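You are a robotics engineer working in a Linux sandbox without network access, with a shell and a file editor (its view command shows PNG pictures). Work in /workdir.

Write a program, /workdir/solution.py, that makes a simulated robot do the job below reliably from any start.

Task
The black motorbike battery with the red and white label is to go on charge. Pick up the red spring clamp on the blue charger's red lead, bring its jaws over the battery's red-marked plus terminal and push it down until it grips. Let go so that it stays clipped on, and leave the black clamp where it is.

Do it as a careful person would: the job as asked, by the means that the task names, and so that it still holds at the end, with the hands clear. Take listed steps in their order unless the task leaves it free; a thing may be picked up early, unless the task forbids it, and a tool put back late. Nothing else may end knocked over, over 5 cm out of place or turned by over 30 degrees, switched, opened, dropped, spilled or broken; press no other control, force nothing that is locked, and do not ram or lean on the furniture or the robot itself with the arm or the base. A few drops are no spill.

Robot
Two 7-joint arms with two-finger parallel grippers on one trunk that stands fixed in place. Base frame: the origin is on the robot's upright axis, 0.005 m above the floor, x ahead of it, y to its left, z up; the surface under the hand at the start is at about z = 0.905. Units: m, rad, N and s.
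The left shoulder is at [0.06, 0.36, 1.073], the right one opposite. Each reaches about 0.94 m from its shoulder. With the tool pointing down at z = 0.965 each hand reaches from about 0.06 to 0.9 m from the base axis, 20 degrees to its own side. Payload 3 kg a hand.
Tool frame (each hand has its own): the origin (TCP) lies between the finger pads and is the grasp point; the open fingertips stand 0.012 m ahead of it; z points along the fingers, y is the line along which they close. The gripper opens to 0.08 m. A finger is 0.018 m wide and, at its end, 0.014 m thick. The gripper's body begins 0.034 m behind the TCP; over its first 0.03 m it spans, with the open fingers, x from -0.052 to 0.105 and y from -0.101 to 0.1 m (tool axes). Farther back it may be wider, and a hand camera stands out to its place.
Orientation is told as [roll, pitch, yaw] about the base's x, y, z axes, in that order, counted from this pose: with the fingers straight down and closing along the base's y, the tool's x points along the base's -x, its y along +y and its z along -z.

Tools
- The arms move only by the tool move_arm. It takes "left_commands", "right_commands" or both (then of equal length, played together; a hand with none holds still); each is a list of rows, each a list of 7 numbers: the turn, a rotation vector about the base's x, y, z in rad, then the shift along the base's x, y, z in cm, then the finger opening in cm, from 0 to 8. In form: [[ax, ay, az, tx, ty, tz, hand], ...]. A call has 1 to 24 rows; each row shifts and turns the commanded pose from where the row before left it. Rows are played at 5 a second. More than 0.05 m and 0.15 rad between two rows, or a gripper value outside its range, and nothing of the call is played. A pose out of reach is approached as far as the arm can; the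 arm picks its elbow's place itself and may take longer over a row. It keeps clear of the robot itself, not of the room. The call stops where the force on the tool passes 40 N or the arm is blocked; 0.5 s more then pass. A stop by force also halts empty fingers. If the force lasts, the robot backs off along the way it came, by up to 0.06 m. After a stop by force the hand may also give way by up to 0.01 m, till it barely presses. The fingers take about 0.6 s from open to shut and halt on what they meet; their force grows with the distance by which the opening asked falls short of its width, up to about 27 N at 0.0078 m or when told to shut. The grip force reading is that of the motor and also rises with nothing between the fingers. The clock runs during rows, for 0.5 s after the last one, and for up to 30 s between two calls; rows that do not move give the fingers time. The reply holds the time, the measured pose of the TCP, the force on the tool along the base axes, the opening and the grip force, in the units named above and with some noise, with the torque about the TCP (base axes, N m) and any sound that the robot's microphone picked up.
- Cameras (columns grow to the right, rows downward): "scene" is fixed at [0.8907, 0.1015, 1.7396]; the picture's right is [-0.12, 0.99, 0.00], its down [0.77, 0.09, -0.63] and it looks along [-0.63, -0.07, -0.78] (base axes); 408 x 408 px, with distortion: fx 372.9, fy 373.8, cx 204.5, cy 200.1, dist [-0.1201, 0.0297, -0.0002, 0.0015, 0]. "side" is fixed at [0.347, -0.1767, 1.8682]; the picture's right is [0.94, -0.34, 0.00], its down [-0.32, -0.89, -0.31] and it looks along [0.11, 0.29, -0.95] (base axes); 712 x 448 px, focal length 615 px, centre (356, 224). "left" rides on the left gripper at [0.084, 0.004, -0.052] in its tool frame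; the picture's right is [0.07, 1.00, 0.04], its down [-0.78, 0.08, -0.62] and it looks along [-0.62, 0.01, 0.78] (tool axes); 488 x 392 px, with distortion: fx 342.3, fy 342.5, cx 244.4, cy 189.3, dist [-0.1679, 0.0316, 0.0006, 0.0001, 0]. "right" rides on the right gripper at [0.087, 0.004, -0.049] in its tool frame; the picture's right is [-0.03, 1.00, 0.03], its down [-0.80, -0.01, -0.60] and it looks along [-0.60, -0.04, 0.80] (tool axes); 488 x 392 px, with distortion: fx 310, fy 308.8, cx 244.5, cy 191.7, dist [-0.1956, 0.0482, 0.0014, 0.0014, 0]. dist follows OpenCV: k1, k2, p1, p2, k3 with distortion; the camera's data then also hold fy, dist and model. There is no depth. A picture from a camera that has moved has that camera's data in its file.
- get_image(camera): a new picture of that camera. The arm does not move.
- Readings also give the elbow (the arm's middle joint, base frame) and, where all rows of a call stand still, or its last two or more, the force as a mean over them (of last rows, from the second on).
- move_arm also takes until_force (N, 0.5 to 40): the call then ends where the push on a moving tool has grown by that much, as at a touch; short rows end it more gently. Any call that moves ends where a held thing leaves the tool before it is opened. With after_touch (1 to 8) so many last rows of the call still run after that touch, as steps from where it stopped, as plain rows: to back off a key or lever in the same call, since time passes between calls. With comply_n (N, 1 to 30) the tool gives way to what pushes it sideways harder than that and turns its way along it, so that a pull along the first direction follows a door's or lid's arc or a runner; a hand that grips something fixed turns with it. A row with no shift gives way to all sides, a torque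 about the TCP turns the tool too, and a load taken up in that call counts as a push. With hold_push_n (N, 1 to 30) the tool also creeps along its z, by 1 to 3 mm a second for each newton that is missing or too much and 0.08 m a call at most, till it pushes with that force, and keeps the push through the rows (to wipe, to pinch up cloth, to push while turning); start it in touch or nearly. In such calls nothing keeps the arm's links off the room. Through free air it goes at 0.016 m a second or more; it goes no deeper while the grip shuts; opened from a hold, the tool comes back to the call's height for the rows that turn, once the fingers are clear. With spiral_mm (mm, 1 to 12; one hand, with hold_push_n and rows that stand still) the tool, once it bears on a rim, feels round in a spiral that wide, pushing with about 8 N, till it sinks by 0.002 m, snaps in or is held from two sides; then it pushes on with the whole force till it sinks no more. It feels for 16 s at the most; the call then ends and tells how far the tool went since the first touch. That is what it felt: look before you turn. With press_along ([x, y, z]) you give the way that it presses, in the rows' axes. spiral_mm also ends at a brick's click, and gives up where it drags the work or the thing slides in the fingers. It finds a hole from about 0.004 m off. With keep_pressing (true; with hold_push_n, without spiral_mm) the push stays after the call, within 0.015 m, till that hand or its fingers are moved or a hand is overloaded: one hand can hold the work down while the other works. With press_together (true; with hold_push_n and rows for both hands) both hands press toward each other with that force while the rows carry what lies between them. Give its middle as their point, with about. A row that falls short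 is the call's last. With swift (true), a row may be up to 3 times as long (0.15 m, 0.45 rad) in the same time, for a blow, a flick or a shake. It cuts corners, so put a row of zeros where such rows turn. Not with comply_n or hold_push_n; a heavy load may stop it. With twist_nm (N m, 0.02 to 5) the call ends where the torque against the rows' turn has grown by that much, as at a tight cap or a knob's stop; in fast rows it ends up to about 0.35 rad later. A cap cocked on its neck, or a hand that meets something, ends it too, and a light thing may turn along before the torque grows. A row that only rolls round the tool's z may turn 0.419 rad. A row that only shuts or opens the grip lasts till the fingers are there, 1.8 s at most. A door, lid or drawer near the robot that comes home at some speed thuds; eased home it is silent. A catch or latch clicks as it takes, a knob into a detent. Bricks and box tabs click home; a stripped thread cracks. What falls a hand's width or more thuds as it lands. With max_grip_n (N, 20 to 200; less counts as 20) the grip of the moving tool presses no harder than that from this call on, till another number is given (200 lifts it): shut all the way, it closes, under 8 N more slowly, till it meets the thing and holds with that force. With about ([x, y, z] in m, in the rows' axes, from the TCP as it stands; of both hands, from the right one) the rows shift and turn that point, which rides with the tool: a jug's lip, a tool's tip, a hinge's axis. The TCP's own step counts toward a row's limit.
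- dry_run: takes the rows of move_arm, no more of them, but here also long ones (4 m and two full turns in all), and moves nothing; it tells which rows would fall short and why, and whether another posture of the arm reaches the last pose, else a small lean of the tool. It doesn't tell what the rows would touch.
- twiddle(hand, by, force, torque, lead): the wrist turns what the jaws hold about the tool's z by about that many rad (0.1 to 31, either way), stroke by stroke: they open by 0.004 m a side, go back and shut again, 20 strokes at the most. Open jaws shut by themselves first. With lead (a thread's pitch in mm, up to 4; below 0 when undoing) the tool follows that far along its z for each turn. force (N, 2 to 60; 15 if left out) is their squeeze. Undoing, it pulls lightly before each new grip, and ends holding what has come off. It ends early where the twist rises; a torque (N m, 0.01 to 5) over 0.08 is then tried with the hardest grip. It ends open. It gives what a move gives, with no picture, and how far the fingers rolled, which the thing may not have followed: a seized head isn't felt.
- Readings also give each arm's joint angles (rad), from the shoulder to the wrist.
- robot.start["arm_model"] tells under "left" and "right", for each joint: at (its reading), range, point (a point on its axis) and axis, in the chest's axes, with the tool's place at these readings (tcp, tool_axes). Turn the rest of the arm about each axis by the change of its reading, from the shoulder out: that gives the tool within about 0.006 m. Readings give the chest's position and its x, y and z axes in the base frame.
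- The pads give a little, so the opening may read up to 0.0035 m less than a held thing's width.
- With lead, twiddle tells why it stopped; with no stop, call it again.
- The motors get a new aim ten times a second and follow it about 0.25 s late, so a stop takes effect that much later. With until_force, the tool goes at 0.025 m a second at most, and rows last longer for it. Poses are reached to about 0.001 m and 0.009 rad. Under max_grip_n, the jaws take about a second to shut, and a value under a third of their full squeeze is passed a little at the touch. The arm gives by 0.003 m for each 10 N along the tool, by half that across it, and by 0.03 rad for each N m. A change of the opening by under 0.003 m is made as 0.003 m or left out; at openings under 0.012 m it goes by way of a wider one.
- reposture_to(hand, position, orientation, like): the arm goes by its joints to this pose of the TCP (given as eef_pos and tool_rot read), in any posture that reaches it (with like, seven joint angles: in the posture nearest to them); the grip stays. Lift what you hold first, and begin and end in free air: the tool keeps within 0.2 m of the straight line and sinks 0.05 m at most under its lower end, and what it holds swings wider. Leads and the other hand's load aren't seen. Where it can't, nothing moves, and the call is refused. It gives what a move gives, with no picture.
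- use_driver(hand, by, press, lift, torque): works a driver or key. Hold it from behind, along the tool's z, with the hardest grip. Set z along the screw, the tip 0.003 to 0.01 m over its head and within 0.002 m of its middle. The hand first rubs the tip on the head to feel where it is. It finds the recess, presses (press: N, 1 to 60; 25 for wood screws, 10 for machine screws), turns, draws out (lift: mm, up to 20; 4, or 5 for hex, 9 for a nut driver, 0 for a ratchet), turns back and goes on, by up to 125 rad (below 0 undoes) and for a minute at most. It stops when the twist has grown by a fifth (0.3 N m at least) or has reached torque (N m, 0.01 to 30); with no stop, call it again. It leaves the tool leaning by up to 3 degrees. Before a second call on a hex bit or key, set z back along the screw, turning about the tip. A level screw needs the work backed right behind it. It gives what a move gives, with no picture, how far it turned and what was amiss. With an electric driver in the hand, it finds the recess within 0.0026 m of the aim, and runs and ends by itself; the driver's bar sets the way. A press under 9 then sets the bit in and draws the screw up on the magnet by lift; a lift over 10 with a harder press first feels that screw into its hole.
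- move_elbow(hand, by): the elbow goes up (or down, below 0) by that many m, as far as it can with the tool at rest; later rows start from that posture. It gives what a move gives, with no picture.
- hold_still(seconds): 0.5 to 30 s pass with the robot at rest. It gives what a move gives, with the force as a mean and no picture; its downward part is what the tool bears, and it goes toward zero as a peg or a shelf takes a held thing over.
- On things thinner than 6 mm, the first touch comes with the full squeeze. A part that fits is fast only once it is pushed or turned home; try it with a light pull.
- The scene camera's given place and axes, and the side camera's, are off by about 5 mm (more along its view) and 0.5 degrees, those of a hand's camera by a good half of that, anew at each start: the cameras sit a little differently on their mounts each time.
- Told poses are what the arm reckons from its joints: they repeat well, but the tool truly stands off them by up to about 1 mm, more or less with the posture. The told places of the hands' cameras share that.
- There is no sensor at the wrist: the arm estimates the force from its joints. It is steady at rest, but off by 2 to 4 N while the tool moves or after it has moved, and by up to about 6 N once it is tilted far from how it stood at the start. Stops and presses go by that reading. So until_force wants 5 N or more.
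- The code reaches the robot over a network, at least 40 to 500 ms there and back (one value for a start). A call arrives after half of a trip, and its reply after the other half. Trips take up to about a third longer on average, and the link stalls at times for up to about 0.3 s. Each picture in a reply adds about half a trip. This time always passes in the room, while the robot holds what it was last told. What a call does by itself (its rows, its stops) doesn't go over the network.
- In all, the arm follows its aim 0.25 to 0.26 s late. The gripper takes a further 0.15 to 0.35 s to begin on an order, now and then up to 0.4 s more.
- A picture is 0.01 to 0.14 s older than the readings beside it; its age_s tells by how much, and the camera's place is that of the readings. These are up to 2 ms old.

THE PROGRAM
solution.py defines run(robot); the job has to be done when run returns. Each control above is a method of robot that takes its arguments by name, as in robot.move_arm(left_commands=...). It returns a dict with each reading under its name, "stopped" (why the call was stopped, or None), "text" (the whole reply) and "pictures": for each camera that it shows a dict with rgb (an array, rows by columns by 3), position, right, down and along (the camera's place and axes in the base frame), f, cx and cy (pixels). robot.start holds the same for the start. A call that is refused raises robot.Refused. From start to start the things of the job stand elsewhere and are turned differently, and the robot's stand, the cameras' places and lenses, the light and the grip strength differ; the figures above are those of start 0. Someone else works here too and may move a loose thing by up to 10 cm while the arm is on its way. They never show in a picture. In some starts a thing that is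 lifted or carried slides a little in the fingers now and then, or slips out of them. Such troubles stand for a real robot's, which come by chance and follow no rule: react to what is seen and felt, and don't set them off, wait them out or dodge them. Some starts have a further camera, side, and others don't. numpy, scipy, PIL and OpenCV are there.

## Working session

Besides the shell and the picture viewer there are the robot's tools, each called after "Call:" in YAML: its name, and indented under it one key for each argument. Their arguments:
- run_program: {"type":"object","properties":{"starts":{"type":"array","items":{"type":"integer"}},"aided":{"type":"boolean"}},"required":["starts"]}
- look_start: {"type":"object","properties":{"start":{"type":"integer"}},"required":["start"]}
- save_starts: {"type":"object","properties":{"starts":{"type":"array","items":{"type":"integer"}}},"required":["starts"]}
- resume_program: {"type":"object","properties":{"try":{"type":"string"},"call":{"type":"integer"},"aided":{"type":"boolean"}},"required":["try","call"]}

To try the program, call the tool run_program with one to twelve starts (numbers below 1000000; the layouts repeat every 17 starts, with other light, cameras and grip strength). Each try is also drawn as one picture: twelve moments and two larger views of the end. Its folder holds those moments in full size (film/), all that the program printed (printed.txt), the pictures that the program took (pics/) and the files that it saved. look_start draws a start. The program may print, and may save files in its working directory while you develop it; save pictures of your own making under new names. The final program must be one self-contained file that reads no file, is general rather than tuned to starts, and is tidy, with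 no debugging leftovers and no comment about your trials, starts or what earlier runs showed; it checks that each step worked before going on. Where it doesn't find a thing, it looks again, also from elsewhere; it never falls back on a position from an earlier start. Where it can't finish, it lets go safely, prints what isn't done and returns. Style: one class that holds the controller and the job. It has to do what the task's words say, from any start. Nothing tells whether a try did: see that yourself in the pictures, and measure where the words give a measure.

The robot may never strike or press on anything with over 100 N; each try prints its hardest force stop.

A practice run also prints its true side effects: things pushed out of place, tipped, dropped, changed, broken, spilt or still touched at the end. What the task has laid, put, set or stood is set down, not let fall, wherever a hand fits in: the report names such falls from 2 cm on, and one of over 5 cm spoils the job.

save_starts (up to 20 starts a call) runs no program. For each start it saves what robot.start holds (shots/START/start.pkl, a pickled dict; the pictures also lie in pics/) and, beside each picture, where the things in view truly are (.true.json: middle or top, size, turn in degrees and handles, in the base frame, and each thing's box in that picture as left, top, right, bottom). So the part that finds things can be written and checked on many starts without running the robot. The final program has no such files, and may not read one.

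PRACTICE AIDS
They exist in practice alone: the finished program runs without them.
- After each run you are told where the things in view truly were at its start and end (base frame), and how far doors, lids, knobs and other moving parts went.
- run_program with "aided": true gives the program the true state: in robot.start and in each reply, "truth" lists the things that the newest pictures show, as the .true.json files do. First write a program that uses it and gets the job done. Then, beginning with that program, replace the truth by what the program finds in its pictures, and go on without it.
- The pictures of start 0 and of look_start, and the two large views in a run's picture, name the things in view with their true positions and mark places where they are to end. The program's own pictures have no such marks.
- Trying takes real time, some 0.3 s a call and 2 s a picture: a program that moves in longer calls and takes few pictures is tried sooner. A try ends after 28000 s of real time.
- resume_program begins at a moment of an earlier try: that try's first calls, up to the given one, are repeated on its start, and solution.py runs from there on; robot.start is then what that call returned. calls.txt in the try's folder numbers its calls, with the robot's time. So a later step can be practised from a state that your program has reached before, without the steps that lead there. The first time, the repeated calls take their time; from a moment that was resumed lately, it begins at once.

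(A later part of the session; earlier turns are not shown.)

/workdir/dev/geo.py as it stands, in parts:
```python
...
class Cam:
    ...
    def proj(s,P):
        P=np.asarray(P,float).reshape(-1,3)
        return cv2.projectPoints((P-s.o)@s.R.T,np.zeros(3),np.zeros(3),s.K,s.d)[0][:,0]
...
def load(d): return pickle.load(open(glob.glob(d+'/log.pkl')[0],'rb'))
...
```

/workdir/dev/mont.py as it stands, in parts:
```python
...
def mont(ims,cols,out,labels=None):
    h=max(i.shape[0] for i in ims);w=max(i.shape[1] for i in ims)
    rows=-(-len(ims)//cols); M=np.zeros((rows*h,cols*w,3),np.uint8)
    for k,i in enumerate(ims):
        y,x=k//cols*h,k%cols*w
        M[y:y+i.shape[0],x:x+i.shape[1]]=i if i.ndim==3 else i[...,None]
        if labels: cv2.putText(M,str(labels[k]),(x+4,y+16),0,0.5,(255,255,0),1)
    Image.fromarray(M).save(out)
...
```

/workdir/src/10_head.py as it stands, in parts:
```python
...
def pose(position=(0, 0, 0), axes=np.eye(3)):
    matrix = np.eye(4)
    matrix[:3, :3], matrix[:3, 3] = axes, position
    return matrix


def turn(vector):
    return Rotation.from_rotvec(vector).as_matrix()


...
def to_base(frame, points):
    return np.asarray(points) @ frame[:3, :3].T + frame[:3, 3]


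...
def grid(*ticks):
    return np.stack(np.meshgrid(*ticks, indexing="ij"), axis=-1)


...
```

```bash
cd /workdir && ls && ls runs dev src && cat src/10_head.py
```

```text
dev
pics
runs
shots
solution.py
src
start0
dev:
base.py
collect.py
geo.py
mont.py
ov.py
ov2.py
ov_left0.png
ov_left1.png
ov_right0.png
ov_right1.png
ov_scene0.png
ov_scene1.png
ov_side0.png
ov_side1.png
prof.py
z.png

runs:
002_start0
003_start0
004_start0
005_start0
005_start3
006_start0
007_start0
009_start26
009_start6
010_start1
010_start10
010_start12
010_start13
010_start16
010_start2
010_start3
010_start35
010_start4
010_start5
010_start7
010_start8

src:
10_head.py
"""Clip the charger's red clamp onto the plus terminal of the motorbike battery.

Poses are 4 x 4 matrices in the base frame; lengths are in metres.
"""
from itertools import product
from types import SimpleNamespace

import cv2
import numpy as np
from scipy import ndimage
from scipy.optimize import least_squares
from scipy.spatial import cKDTree
from scipy.spatial.transform import Rotation

# The battery's frame: origin in the middle of the lid, x toward the plus end, z up.
BATTERY_BOX = np.array([[-0.0765, -0.045, -0.110], [0.0765, 0.045, 0.0]])
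MARK_X = {"plus": 0.030, "minus": -0.030}
MARK_BARS = {"plus": [(0.014, 0.003), (0.003, 0.014)], "minus": [(0.014, 0.007)]}
POST_TOP = np.array([0.055, 0.0, 0.014])

# The clamp's frame: origin under the jaws, z toward the handles, x along their spread.
CLAMP_BOX = np.array([[-0.016, -0.011, 0.0], [0.016, 0.011, 0.065]])
CLAMP_MIDDLE = np.array([0.0, 0.0, 0.04])

UP = np.array([0.0, 0.0, 1.0])
TOOL_DOWN = np.diag([-1.0, 1.0, -1.0])
SIDE = {"left": 1.0, "right": -1.0}
UPPER_ARM, FOREARM, WRIST_BACK, WRIST_ASIDE = 0.326, 0.392, 0.207, 0.088

ROUGH_BENCH_Z = 0.91    # only aims the first looks; the bench's height is then measured
TRAVEL_HEIGHT = 0.16    # of the lowest point of hand and load over the bench
SURVEY_HEIGHT = 0.38    # of the TCP over the bench
TOUCH_N = 7.0
PRESS_N = 32.0


# ---------------------------------------------------------------- geometry

def pose(position=(0, 0, 0), axes=np.eye(3)):
    matrix = np.eye(4)
    matrix[:3, :3], matrix[:3, 3] = axes, position
    return matrix


def turn(vector):
    return Rotation.from_rotvec(vector).as_matrix()


def shifted(frame, shift):
    return pose(shift) @ frame


def to_base(frame, points):
    return np.asarray(points) @ frame[:3, :3].T + frame[:3, 3]


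def to_local(frame, points):
    return (np.asarray(points) - frame[:3, 3]) @ frame[:3, :3]


def unit(vector):
    return vector / (np.linalg.norm(vector, axis=-1, keepdims=True) + 1e-12)


def turn_between(first, second):
    """The rotation vector that takes the axes of one pose to those of another."""
    return Rotation.from_matrix(second[:3, :3] @ first[:3, :3].T).as_rotvec()


def apart(first, second):
    """Distance and angle between two poses."""
    return (np.linalg.norm(second[:3, 3] - first[:3, 3]),
            np.linalg.norm(turn_between(first, second)))


def swing(start, end):
    """The shortest rotation vector from one unit vector to another."""
    axis = np.cross(start, end)
    return unit(axis) * np.arctan2(np.linalg.norm(axis), start @ end)


def grid(*ticks):
    return np.stack(np.meshgrid(*ticks, indexing="ij"), axis=-1)


def corners(box):
    return grid(*np.transpose(box)).reshape(-1, 3)


def box_distance(points, box):
    """Signed distance of points from a box that is given by its low and high corner."""
    beyond = np.maximum(box[0] - points, points - box[1])
    return np.linalg.norm(np.maximum(beyond, 0), axis=-1) + np.minimum(beyond.max(axis=-1), 0)


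def finger_boxes(gap):
    """Tips and roots of the two fingers in the tool's frame."""
    boxes = [[[-0.010, gap / 2, -0.012], [0.010, gap / 2 + 0.016, 0.012]],
             [[-0.012, gap / 2, -0.040], [0.012, gap / 2 + 0.028, -0.010]]]
    return [np.sort(np.multiply(box, [1, side, 1]), axis=0) for box in boxes for side in (1, -1)]
```

```bash
cd /workdir && cat dev/collect.py && cat dev/geo.py dev/mont.py
```

```text
import pickle,sys
class Col:
    def __init__(self, robot):
        self.robot=robot; self.state=dict(robot.start); self.hand='right'
        self.aim={h:self.tool(h) for h in SIDE}; self.opening={h:0.08 for h in SIDE}; self.log=[]
        self.shoulder={h:np.add(robot.start['chest position'],robot.start['arm_model'][h]['point'][0]) for h in SIDE}
        self.eye={h:to_local(self.tool(h),robot.start['pictures'][h]['position']) for h in SIDE}
        self.T={}; self.note(robot.start)
    def note(self,rep):
        self.state.update(rep)
        for t in rep.get('truth',[]): self.T[t['name']+(str(t['yaw']) if t['name']=='battery pack' else '')]=t
    def tool(self,h=None):
        h=h or self.hand
        return pose(self.state[h+'_eef_pos'],Rotation.from_euler('xyz',self.state[h+'_tool_rot']).as_matrix()@TOOL_DOWN)
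    def rows(self,a,b,step,h):
        d,ang=apart(a,b); n=int(max(1,np.ceil(d/step),np.ceil(ang/0.12)))
        return [[*map(float,turn_between(a,b)/n),*map(float,(b-a)[:3,3]*100/n),self.opening[h]*100]]*n
    def move(self,goal,step=0.04,h=None,**kw):
        h=h or self.hand; rows=self.rows(self.aim[h],goal,step,h)
        for i in range(0,len(rows),24):
            rep=self.robot.move_arm(**{h+'_commands':rows[i:i+24]},**kw); self.note(rep)
            if rep['stopped']: self.aim[h]=self.tool(h); print('STOP',rep['stopped'][:90],rep.get('heard')); return rep
        self.aim[h]=goal
        if apart(goal,self.tool(h))[0]>.003: print('short',apart(goal,self.tool(h)),[l for l in rep['text'].splitlines() if not l.startswith(('left_','right_','chest','time'))]); self.aim[h]=self.tool(h)
        return rep
    def snap(self,tag):
        rep=self.robot.get_image(camera=self.hand); self.note(rep)
        self.log.append(dict(tag=tag,cam=self.hand,pic=rep['pictures'][self.hand],truth=list(self.T.values()),st={k:v for k,v in self.state.items() if k not in('pictures','truth','arm_model')}))
    def viewpoint(self,target,axes,z):
        d=axes@[-np.sin(.43),0,np.cos(.43)]; e=axes@self.eye[self.hand]
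        return pose(target+d*(z+e[2]-target[2])/d[2]-e,axes)
    def boxes(self,gap):
        e=self.eye[self.hand]
        return finger_boxes(gap)+[np.array(b) for b in ([[-.032,-.104,-.12],[.032,.104,-.034]],[[-.055,-.02,-.092],[-.03,.02,-.045]],e+[[-.012,-.025,-.04],[.032,.025,.006]],[[-.05,-.095,-.3],[.05,.095,-.11]])]
    def reach(self,t):
        p=to_base(t,[0,0,-WRIST_BACK]); d=self.shoulder[self.hand]+[0,0,.15]-p; z=t[:3,2]
        return np.linalg.norm(p+WRIST_ASIDE*unit(d-z*(d@z))-self.shoulder[self.hand])
    def things(self):
        b=self.T['motorbike battery'];c=self.T['red charging clamp']
        print('t',self.state['time_s'],b['centre'],b['yaw'],c['centre'],c['yaw'],c['tilt'],'gap',self.state['right_finger_gap'],self.state['right_gripper_force'])
        return pose([*b['centre'][:2],b['foot_top_z'][0]+.11],turn(UP*np.radians(b['yaw']))),pose([*c['centre'][:2],c['foot_top_z'][0]],turn(UP*np.radians(c['yaw']+90))),c['tilt']
    def run(self):
        self.move(pose([.4,.58,1.28],TOOL_DOWN),h='left')
        for i,(dx,dy) in enumerate([(.06,-.09),(-.07,-.07),(-.07,.09),(.06,.07)]):
            self.move(self.viewpoint(np.array([.54+dx,dy,.91]),TOOL_DOWN,.91+SURVEY_HEIGHT)); self.snap(f'survey{i}')
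        wantB=int(self.state['left_elbow'][0]*1e4+self.eye['right'][0]*1e4)%3==0
        for k in range(4):
            B,C,tilt=self.things(); z0=B[2,3]-.11
            if tilt>5: return
            pts=to_base(B,grid(np.linspace(-.0765,.0765,16),np.linspace(-.045,.045,10),np.linspace(-.1,.005,8)).reshape(-1,3))
            for p in self.T.values():
                if p['name']=='battery pack': pts=np.vstack([pts,to_base(pose(p['centre'],turn(UP*np.radians(p['yaw']))),grid(np.linspace(-.036,.036,8),np.linspace(-.055,.055,12),[0,.029]).reshape(-1,3))])
            best=[]
            for q,pitch in product((0,1,-1),(0,-.26,-.5,.26)):
                g=pose([0,0,.045],turn(UP*q*np.pi/2)@turn([0,pitch,0])@TOOL_DOWN); t=C@g; w=(.022,.032)[abs(q)]+.022
                cl=min(box_distance(to_local(t,pts),b).min() for b in self.boxes(w))
                r=max(self.reach(shifted(t,UP*.16)),self.reach(pose(to_base(B,POST_TOP)+UP*.09,t[:3,:3])))
                best.append(((max(0,.02-cl)*100)**2*2+abs(pitch)*(1+abs(q)*3)+50*(q<0)+(q!=wantB)*.3+(max(0,r-.685)*100)**2+99*(cl<.004),q,pitch,cl,r,w,g))
            best.sort(key=lambda b:b[0]); print(best[0][:5]); w,g=best[0][5:]; t=C@g
            self.opening['right']=w
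            ok=True
            for tag,sh,kw in (('above',UP*.128+t[:3,1]*.04,{}),('hover',UP*.06,dict(until_force=7)),('pre',UP*0,dict(until_force=7))):
                if tag=='hover': self.move(shifted(t,UP*.128))
                rep=self.move(shifted(t,sh),step=.02 if kw else .04,**kw); self.snap(tag)
                if rep['stopped'] or apart(self.things()[1],C)[0]>.003: ok=False; break
            if ok:
                self.opening['right']=0; self.move(t); self.snap('held'); self.things()
                rep=self.move(shifted(t,UP*.16),step=.015); self.snap('lifted'); B=self.things()[0]
                ok=not rep['stopped']
            if ok:
                for i,s in enumerate((-1,1)):
                    rep=self.move(shifted(self.viewpoint(B[:3,3],t[:3,:3],z0+.215),s*.035*t[:3,1]),step=.02); self.snap(f'bat{i}'); B=self.things()[0]
                    if rep['stopped']: ok=False; break
            if ok: break
            self.opening['right']=.06; p=self.aim['right'].copy(); p[2,3]=z0+.25; self.move(p); self.snap('again')
        P=pose(to_base(B,POST_TOP)+UP*.045,t[:3,:3])
        self.move(shifted(P,UP*.04),step=.02)
        self.move(shifted(P,UP*.010),step=.01); self.snap('over'); self.things()
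        self.move(shifted(P,-UP*.012),step=.0015,until_force=6); self.snap('touch'); self.things(); print('post',P[:3,3].round(4),self.state['right_eef_pos'])
        rep=self.move(shifted(self.aim['right'],-UP*.0285),step=.0012,until_force=32); print(rep.get('heard'),rep['right_wrist_force']); self.snap('pressed'); self.things()
        a=self.aim['right']
        for d in (0,.0015,.0025,0):
            rep=self.move(shifted(a,UP*d)); print('pull',d,rep.get('heard'),rep['right_wrist_force'],rep['right_eef_pos'])
        self.opening['right']=w; self.move(a)
        self.move(shifted(a,UP*.07),step=.02); self.snap('end'); self.things()
def run(robot):
    sys.stdout=open('out.txt','w'); c=Col(robot)
    try: c.run()
    finally: pickle.dump(c.log,open('log.pkl','wb')); sys.stdout.close(); sys.stdout=sys.__stdout__
import numpy as np,cv2,pickle,glob
from PIL import Image
from mont import mont
class Cam:
    def __init__(s,p):
        s.rgb=p['rgb'];s.o=np.array(p['position'],float)
        R=np.array([p['right'],p['down'],p['along']],float);u,_,v=np.linalg.svd(R);s.R=u@v
        s.K=np.array([[p['f'],0,p['cx']],[0,p.get('fy',p['f']),p['cy']],[0,0,1.]]);s.d=np.array(p.get('dist',np.zeros(5)),float)
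    def proj(s,P):
        P=np.asarray(P,float).reshape(-1,3)
        return cv2.projectPoints((P-s.o)@s.R.T,np.zeros(3),np.zeros(3),s.K,s.d)[0][:,0]
    def ray(s,uv):
        n=cv2.undistortPointsIter(np.asarray(uv,float).reshape(-1,1,2),s.K,s.d,None,None,(3,50,1e-9))[:,0]
        r=np.c_[n,np.ones(len(n))]@s.R; return r/np.linalg.norm(r,axis=1)[:,None]
    def onz(s,uv,z):
        r=s.ray(uv);return s.o+r*((z-s.o[2])/r[:,2])[:,None]
def tri(cs,uvs):
    A=np.zeros((3,3));b=np.zeros(3)
    for c,uv in zip(cs,uvs):
        r=c.ray(uv)[0];M=np.eye(3)-np.outer(r,r);A+=M;b+=M@c.o
    P=np.linalg.solve(A,b);return P,[ (c.proj(P)[0]-uv).round(1).tolist() for c,uv in zip(cs,uvs)]
def load(d): return pickle.load(open(glob.glob(d+'/log.pkl')[0],'rb'))
def crop(im,c,half,k,gamma=0.6,grid=10):
    x0,y0=int(c[0])-half,int(c[1])-half
    M=np.array([[k,0,(-x0+.5)*k-.5],[0,k,(-y0+.5)*k-.5]],float)
    o=cv2.warpAffine(im,M,(2*half*k,2*half*k),flags=cv2.INTER_CUBIC)
    o=(255*(o/255.)**gamma).astype(np.uint8)
    if grid:
        for x in range(-(-x0//grid)*grid,x0+2*half,grid):
            X=int((x-x0+.5)*k);cv2.line(o,(X,0),(X,8),(0,255,0));cv2.putText(o,str(x),(X-10,o.shape[0]-4),0,.33,(0,255,0))
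            for y in range(-(-y0//grid)*grid,y0+2*half,grid):
                Y=int((y-y0+.5)*k);cv2.circle(o,(X,Y),1,(0,255,0),-1);cv2.putText(o,str(y),(0,Y+3),0,.33,(0,255,0))
    return o,M
import sys,pickle,cv2,numpy as np,glob
from PIL import Image
def mont(ims,cols,out,labels=None):
    h=max(i.shape[0] for i in ims);w=max(i.shape[1] for i in ims)
    rows=-(-len(ims)//cols); M=np.zeros((rows*h,cols*w,3),np.uint8)
    for k,i in enumerate(ims):
        y,x=k//cols*h,k%cols*w
        M[y:y+i.shape[0],x:x+i.shape[1]]=i if i.ndim==3 else i[...,None]
        if labels: cv2.putText(M,str(labels[k]),(x+4,y+16),0,0.5,(255,255,0),1)
    Image.fromarray(M).save(out)
if __name__=='__main__':
    L=pickle.load(open(glob.glob(sys.argv[1]+'/**/log.pkl',recursive=True)[0],'rb'))
    if len(sys.argv)>2: L=[l for l in L if l['tag'] in sys.argv[2:]]
    mont([l['pic']['rgb'] for l in L],3 if len(L)<10 else 4,'dev/z.png',[l['tag'] for l in L])
```

```bash
cd /workdir && cat runs/010_start1/out.txt; grep -h -A4 snap runs/010_start*/out.txt | grep -v '^t ' | head -90; python3 dev/mont.py runs/010_start1
```

```text
t 11.9 [0.616, 0.024, 0.978] -44.0 [0.637, -0.137, 0.948] -97.0 0 gap 0.0799 0.1
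(np.float64(0.3), 1, 0, np.float64(0.02026322697948487), np.float64(0.6562008358289274))
t 15.8 [0.616, 0.024, 0.978] -44.0 [0.637, -0.137, 0.948] -97.0 0 gap 0.054 0.1
t 20.7 [0.616, 0.024, 0.978] -44.0 [0.637, -0.137, 0.948] -97.0 0 gap 0.054 0.1
t 24.6 [0.616, 0.024, 0.978] -44.0 [0.637, -0.137, 0.948] -97.0 0 gap 0.054 0.1
t 26.9 [0.616, 0.024, 0.978] -44.0 [0.638, -0.137, 0.948] -97.0 0 gap 0.0321 24.1
t 30.4 [0.616, 0.024, 0.978] -44.0 [0.637, -0.137, 1.108] -97.0 0 gap 0.0321 24.6
t 33.4 [0.616, 0.024, 0.978] -44.0 [0.652, 0.032, 1.117] -97.0 0 gap 0.0321 24.0
t 35.4 [0.616, 0.024, 0.978] -44.0 [0.582, 0.04, 1.118] -97.0 0 gap 0.0321 23.5
t 39.2 [0.616, 0.024, 0.978] -44.0 [0.656, -0.015, 1.081] -97.0 0 gap 0.0321 24.2
STOP stopped in row 7 (right hand): the force on the tool changed by as much as was asked; the  None
t 41.9 [0.616, 0.024, 0.978] -44.0 [0.656, -0.014, 1.074] -97.0 0 gap 0.0321 23.8
post [ 0.6556 -0.0142  1.085 ] [0.6558, -0.0146, 1.0862]
STOP stopped in row 19 (right hand): the force on the tool changed by as much as was asked; the snap
snap [1.5, 1.2, 1.8]
t 46.9 [0.616, 0.024, 0.978] -44.0 [0.656, -0.014, 1.073] -97.0 0 gap 0.0321 24.3
pull 0 None [2.2, 3.4, 0.1] [0.656, -0.0141, 1.0848]
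pull 0.0015 None [2.2, 4.1, -1.2] [0.656, -0.0141, 1.0848]
pull 0.0025 None [2.4, 4.3, -2.8] [0.656, -0.0141, 1.0848]
pull 0 None [2.3, 4.2, 0.3] [0.6559, -0.0141, 1.0848]
t 54.4 [0.616, 0.024, 0.978] -44.0 [0.656, -0.014, 1.073] -97.0 0 gap 0.054 0.1
STOP stopped in row 19 (right hand): the force on the tool changed by as much as was asked; the snap
snap [1.5, 1.2, 1.8]
pull 0 None [2.2, 3.4, 0.1] [0.656, -0.0141, 1.0848]
pull 0.0015 None [2.2, 4.1, -1.2] [0.656, -0.0141, 1.0848]
pull 0.0025 None [2.4, 4.3, -2.8] [0.656, -0.0141, 1.0848]
--
STOP stopped in row 17 (right hand): the force on the tool changed by as much as was asked; the snap
snap [1.3, 2.3, 1.0]
pull 0 None [0.8, 1.6, 1.3] [0.4565, 0.0992, 1.0781]
pull 0.0015 None [3.6, 4.4, -1.1] [0.4565, 0.0991, 1.0782]
pull 0.0025 None [0.9, 2.2, -3.9] [0.4565, 0.0992, 1.0782]
--
STOP stopped in row 16 (right hand): the force on the tool changed by as much as was asked; the snap
snap [-1.5, -3.0, 1.3]
pull 0 None [-0.9, 1.6, 0.9] [0.4441, 0.0695, 1.0735]
pull 0.0015 None [-0.4, 2.2, -1.2] [0.4441, 0.0694, 1.0735]
pull 0.0025 None [-0.2, 2.8, -3.1] [0.4441, 0.0694, 1.0735]
--
STOP stopped in row 14 (right hand): the force on the tool changed by as much as was asked; the snap
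snap [-2.6, -0.3, -0.3]
pull 0 None [-2.6, -0.4, 0.0] [0.4159, 0.0462, 1.078]
pull 0.0015 None [-1.8, 0.5, -2.9] [0.4159, 0.0462, 1.078]
pull 0.0025 None [-1.7, 0.9, -5.0] [0.4159, 0.0462, 1.078]
--
STOP stopped in row 18 (right hand): the force on the tool changed by as much as was asked; the snap
snap [-2.3, -2.3, 1.1]
pull 0 None [-4.0, -1.3, 1.8] [0.5259, 0.1048, 1.0798]
pull 0.0015 None [-4.0, -1.0, 0.2] [0.5259, 0.1048, 1.0798]
pull 0.0025 None [-3.3, -0.3, -2.1] [0.5259, 0.1047, 1.0798]
--
STOP stopped in row 13 (right hand): the force on the tool changed by as much as was asked; the snap
snap [-1.1, -1.9, 2.7]
pull 0 None [-1.7, -4.9, 2.4] [0.3483, -0.1012, 1.0747]
pull 0.0015 None [-1.9, -6.5, 0.4] [0.3483, -0.1012, 1.0747]
pull 0.0025 None [-1.5, -5.6, -2.2] [0.3483, -0.1012, 1.0747]
--
STOP stopped in row 14 (right hand): the force on the tool changed by as much as was asked; the snap
snap [-0.3, 0.0, 1.0]
pull 0 None [-0.6, 0.2, 0.5] [0.4891, -0.0343, 1.0808]
pull 0.0015 None [-0.5, 0.0, -1.4] [0.4891, -0.0343, 1.0808]
pull 0.0025 None [0.3, 0.4, -5.2] [0.4891, -0.0343, 1.0808]
--
STOP stopped in row 20 (right hand): the force on the tool changed by as much as was asked; the snap
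snap [-0.3, -0.3, -0.4]
pull 0 None [0.8, 1.2, -2.4] [0.6561, -0.0137, 1.0794]
pull 0.0015 None [-2.6, -1.3, -6.3] [0.6562, -0.0137, 1.0794]
pull 0.0025 None [-2.5, -1.1, -10.5] [0.6562, -0.0137, 1.0794]
--
STOP stopped in row 14 (right hand): the force on the tool changed by as much as was asked; the snap
snap [-4.8, -0.5, 2.6]
pull 0 None [-4.0, -0.2, 2.1] [0.4107, -0.0446, 1.0741]
pull 0.0015 None [-1.9, 0.3, -0.2] [0.4107, -0.0446, 1.0741]
pull 0.0025 None [-0.3, 0.9, -4.8] [0.4106, -0.0446, 1.0742]
--
STOP stopped in row 16 (right hand): the force on the tool changed by as much as was asked; the snap
snap [1.1, 0.1, 1.8]
pull 0 None [-0.4, 1.9, 2.2] [0.4067, 0.1137, 1.0812]
pull 0.0015 None [0.0, 2.6, 0.1] [0.4067, 0.1137, 1.0812]
pull 0.0025 None [0.2, 3.1, -1.9] [0.4068, 0.1137, 1.0812]
--
STOP stopped in row 15 (right hand): the force on the tool changed by as much as was asked; the snap
snap [0.5, 1.4, 2.0]
pull 0 None [-0.1, 0.8, 1.9] [0.3471, 0.0624, 1.0822]
pull 0.0015 None [-0.1, 1.1, -0.9] [0.3471, 0.0624, 1.0822]
pull 0.0025 None [-0.2, 1.3, -4.0] [0.3471, 0.0624, 1.0822]
--
STOP stopped in row 17 (right hand): the force on the tool changed by as much as was asked; the snap
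snap [1.2, 1.2, 3.5]
pull 0 None [0.6, 0.5, 3.0] [0.4903, 0.06, 1.0708]
pull 0.0015 None [0.4, 0.7, 0.5] [0.4903, 0.06, 1.0708]
pull 0.0025 None [0.4, 1.0, -2.6] [0.4903, 0.06, 1.0708]
```

View /workdir/dev/z.png

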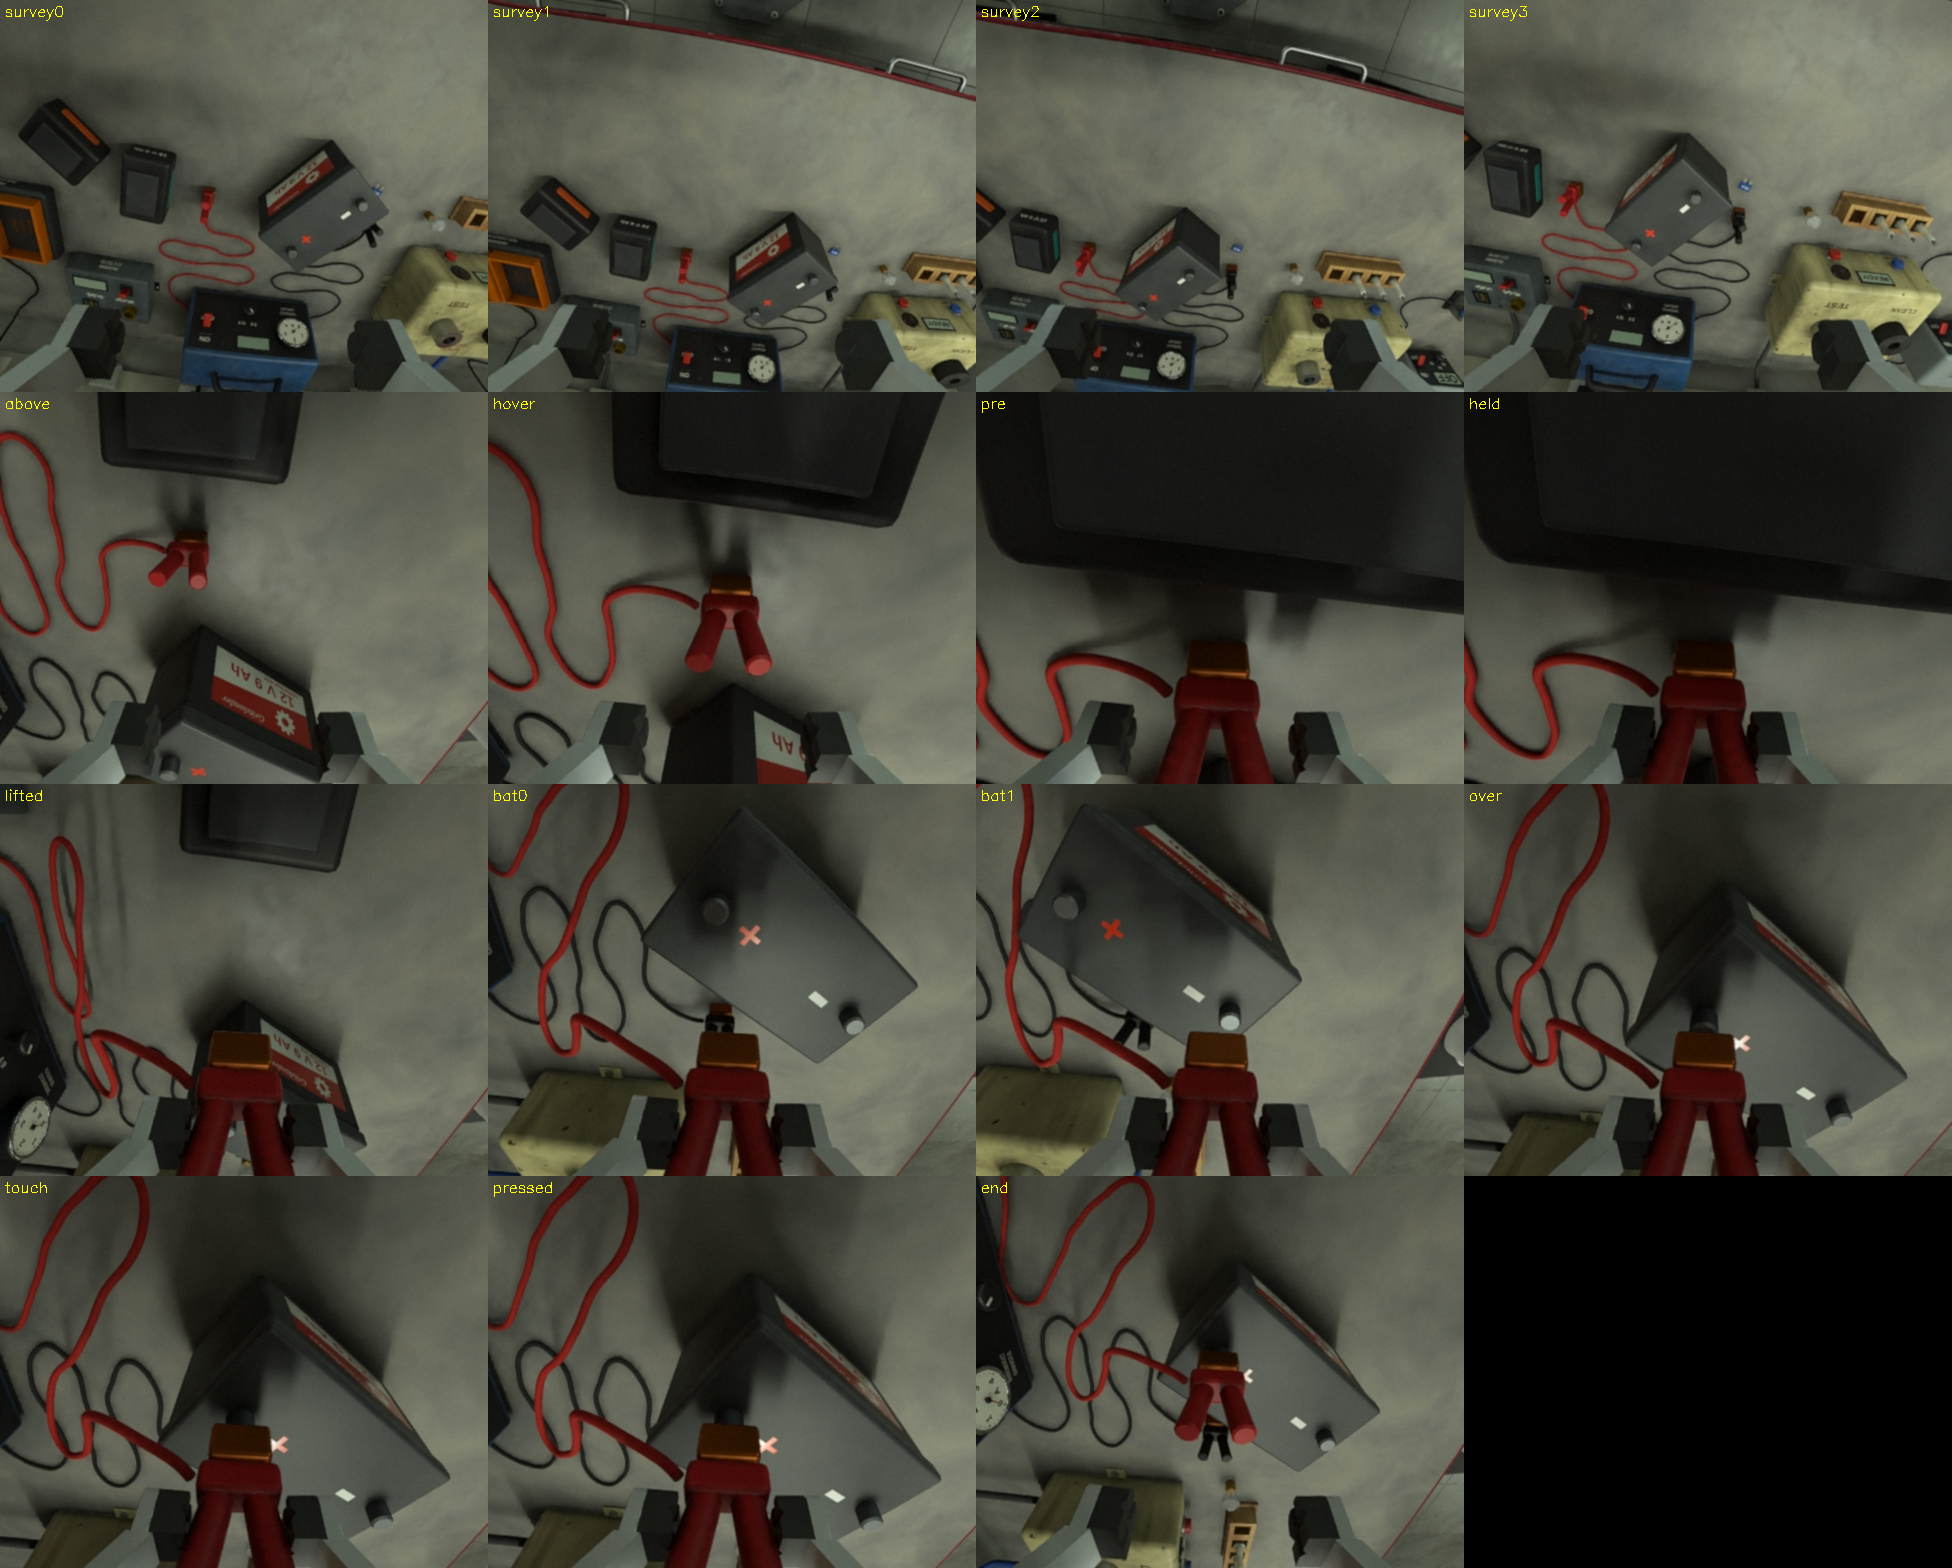

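```bash
cd /workdir && cat > dev/across.py <<'E'
import sys,pickle,glob
sys.path.insert(0,'dev')
from mont import mont
pat=sys.argv[1]; tags=sys.argv[2:]
ims=[];lab=[]
for d in sorted(glob.glob(pat)):
    try: L=pickle.load(open(d+'/log.pkl','rb'))
    except Exception as e: continue
    for t in tags:
        for l in [l for l in L if l.get('tag')==t][-1:]: ims.append(l['pic']['rgb']); lab.append(d[5:]+' '+t)
mont(ims,4,'dev/z.png',lab)
E
python3 dev/across.py 'runs/0[01][09]_*' survey0
```

```text
(no output)
```

View /workdir/dev/z.png

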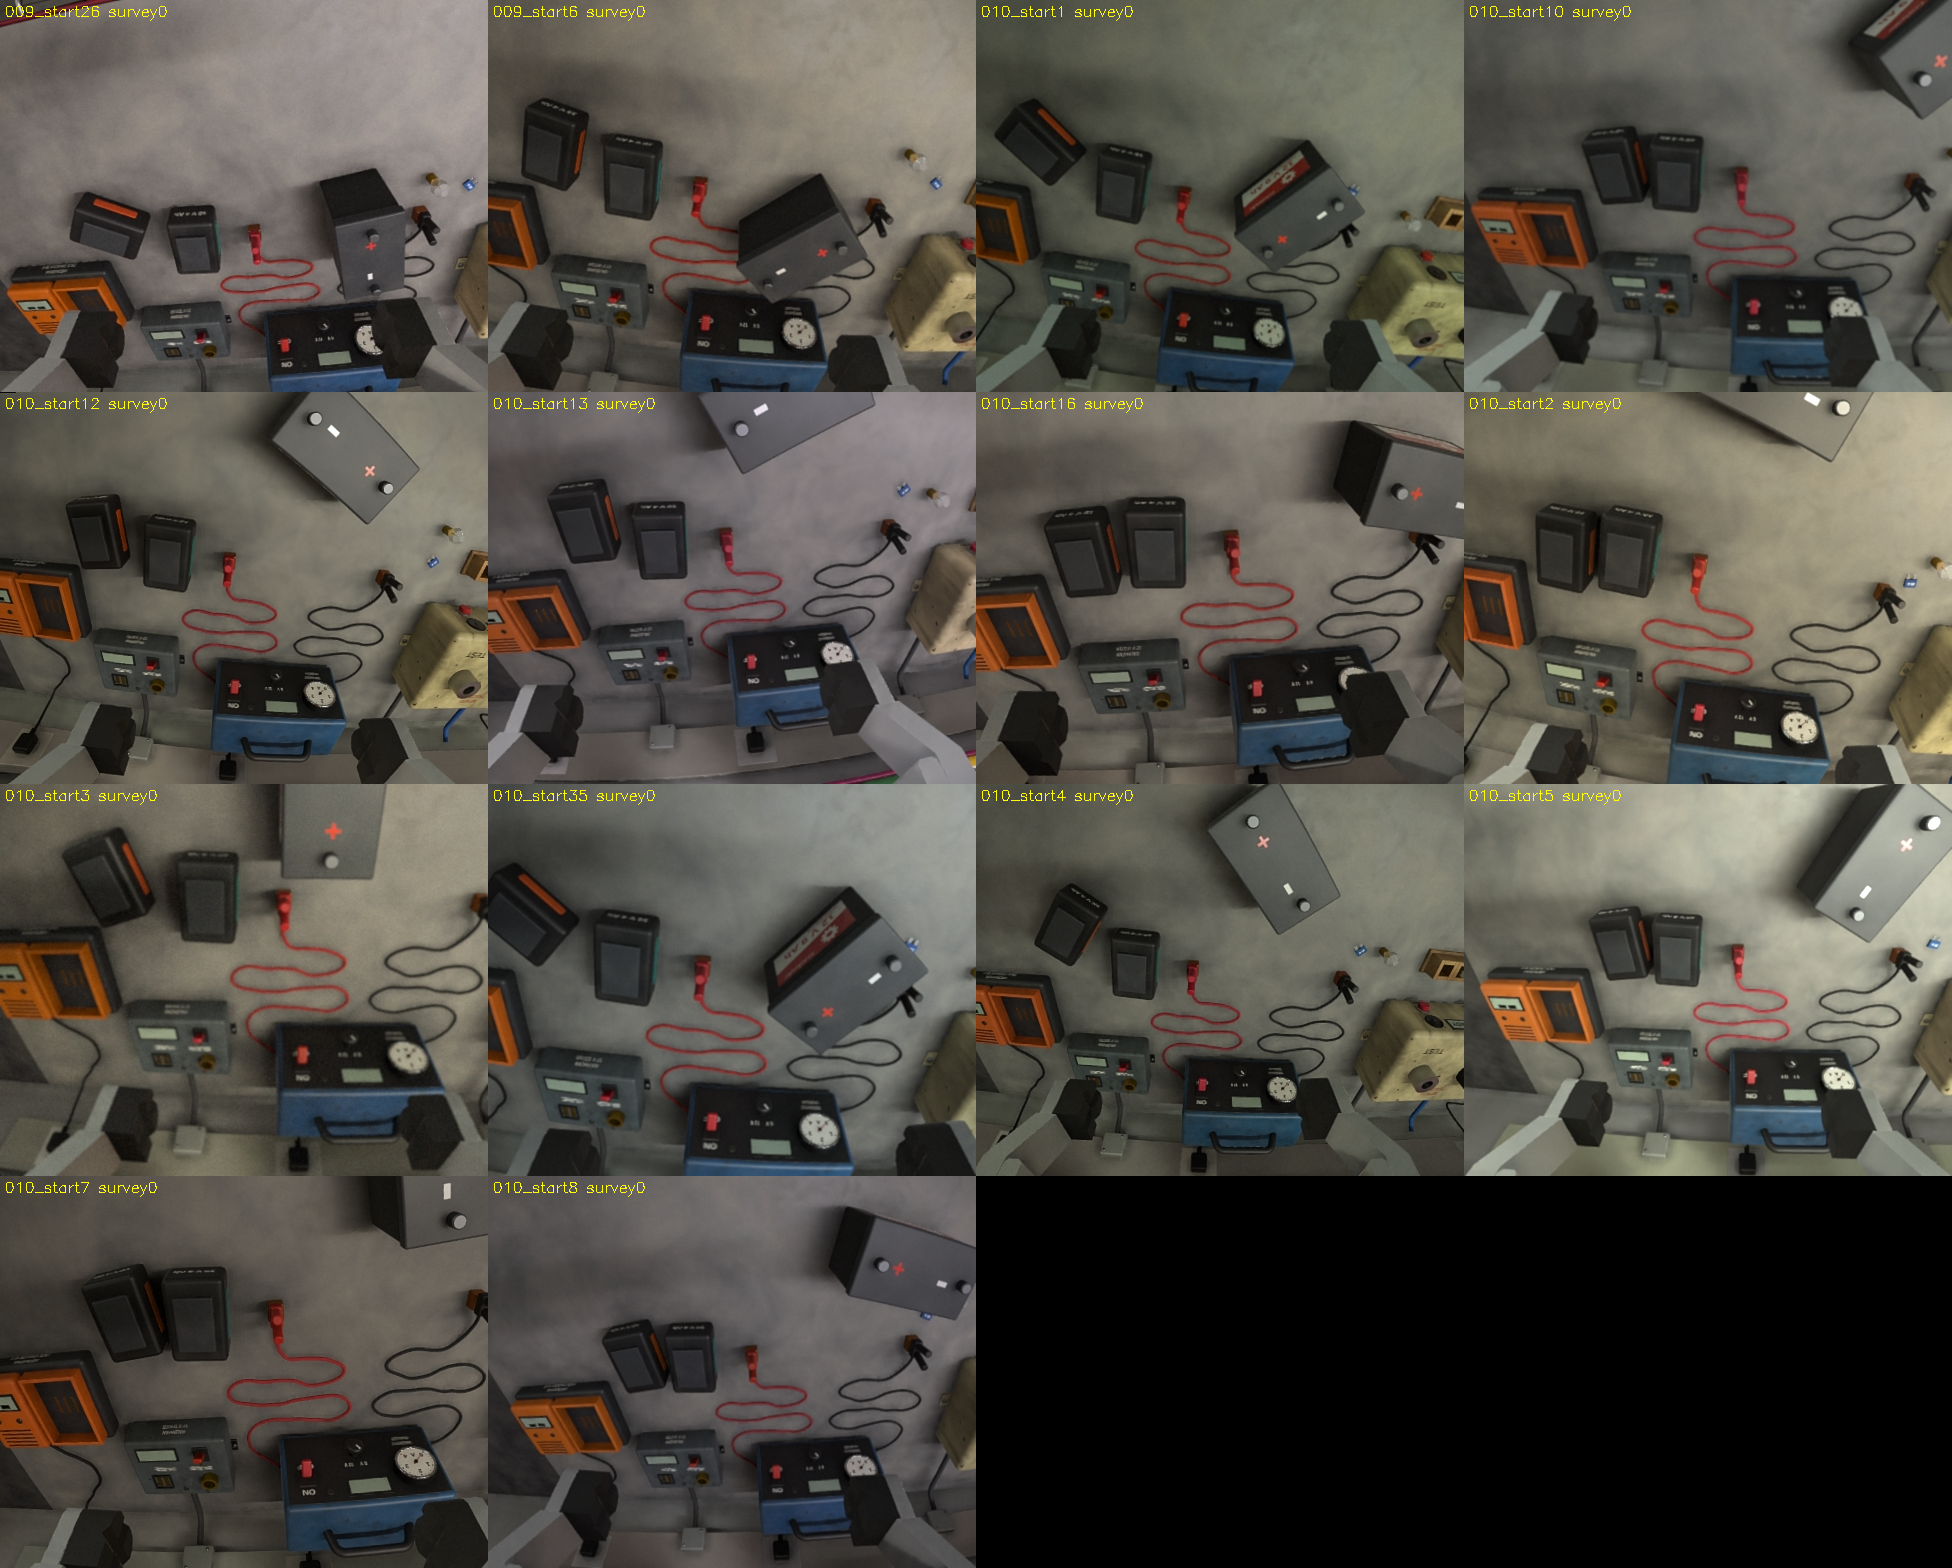

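```bash
cd /workdir && cat > dev/data.py <<'E'
import sys,pickle,glob,numpy as np,importlib.util,os
sys.path.insert(0,'/workdir/dev')
from mont import mont
def lib(parts=None):
    src=''.join(open(f).read()+'\n\n' for f in sorted(glob.glob('/workdir/src/*.py')))
    open('/tmp/lib_sol_%d.py'%os.getpid(),'w').write(src)
    spec=importlib.util.spec_from_file_location('S','/tmp/lib_sol_%d.py'%os.getpid()); m=importlib.util.module_from_spec(spec); spec.loader.exec_module(m); return m
S=lib()
def runs(pat='runs/0[01][09]_*'):
    for d in sorted(glob.glob('/workdir/'+pat)):
        if os.path.exists(d+'/log.pkl'): yield d.split('/')[-1],pickle.load(open(d+'/log.pkl','rb'))
def truth(l):
    T={t['name']:t for t in l['truth']}
    b=T['motorbike battery'];c=T['red charging clamp']
    return (S.pose([*b['centre'][:2],b['foot_top_z'][0]+.11],S.turn(S.UP*np.radians(b['yaw']))),
      S.pose([*c['centre'][:2],c['foot_top_z'][0]],S.turn(S.UP*np.radians(c['yaw']+90))))
def tool(l,h='right'):
    from scipy.spatial.transform import Rotation
    return S.pose(l['st'][h+'_eef_pos'],Rotation.from_euler('xyz',l['st'][h+'_tool_rot']).as_matrix()@S.TOOL_DOWN)
E
cat > dev/t1.py <<'E'
from data import *
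from geo import Cam
import cv2
ims=[];lab=[]
g=S.grid(np.arange(-.055,.055,.0004),np.arange(-.09,.09,.0004))[...,::-1]*[1,-1]
for n,L in runs():
    for l in L:
        if l['tag'] in('bat0','bat1'):
            B,C=truth(l); c=Cam(l['pic'])
            P=S.to_base(B,np.dstack([g,0*g[...,:1]]))
            uv=c.proj(P).reshape(g.shape).astype('f4')
            im=cv2.remap(c.rgb,uv[...,0],uv[...,1],cv2.INTER_CUBIC)
            for x,y in [(.03,0),(-.03,0),(.055,0),(-.055,0),(.075,.0435),(-.075,.0435),(.075,-.0435),(-.075,-.0435)]: cv2.circle(im,(int((x+.09)/.0004),int((y+.055)/.0004)),1,(0,255,0),-1)
            ims.append(im);lab.append(n+l['tag'])
mont(ims,4,'dev/z.png',lab)
E
python3 dev/t1.py
```

```text
(no output)
```

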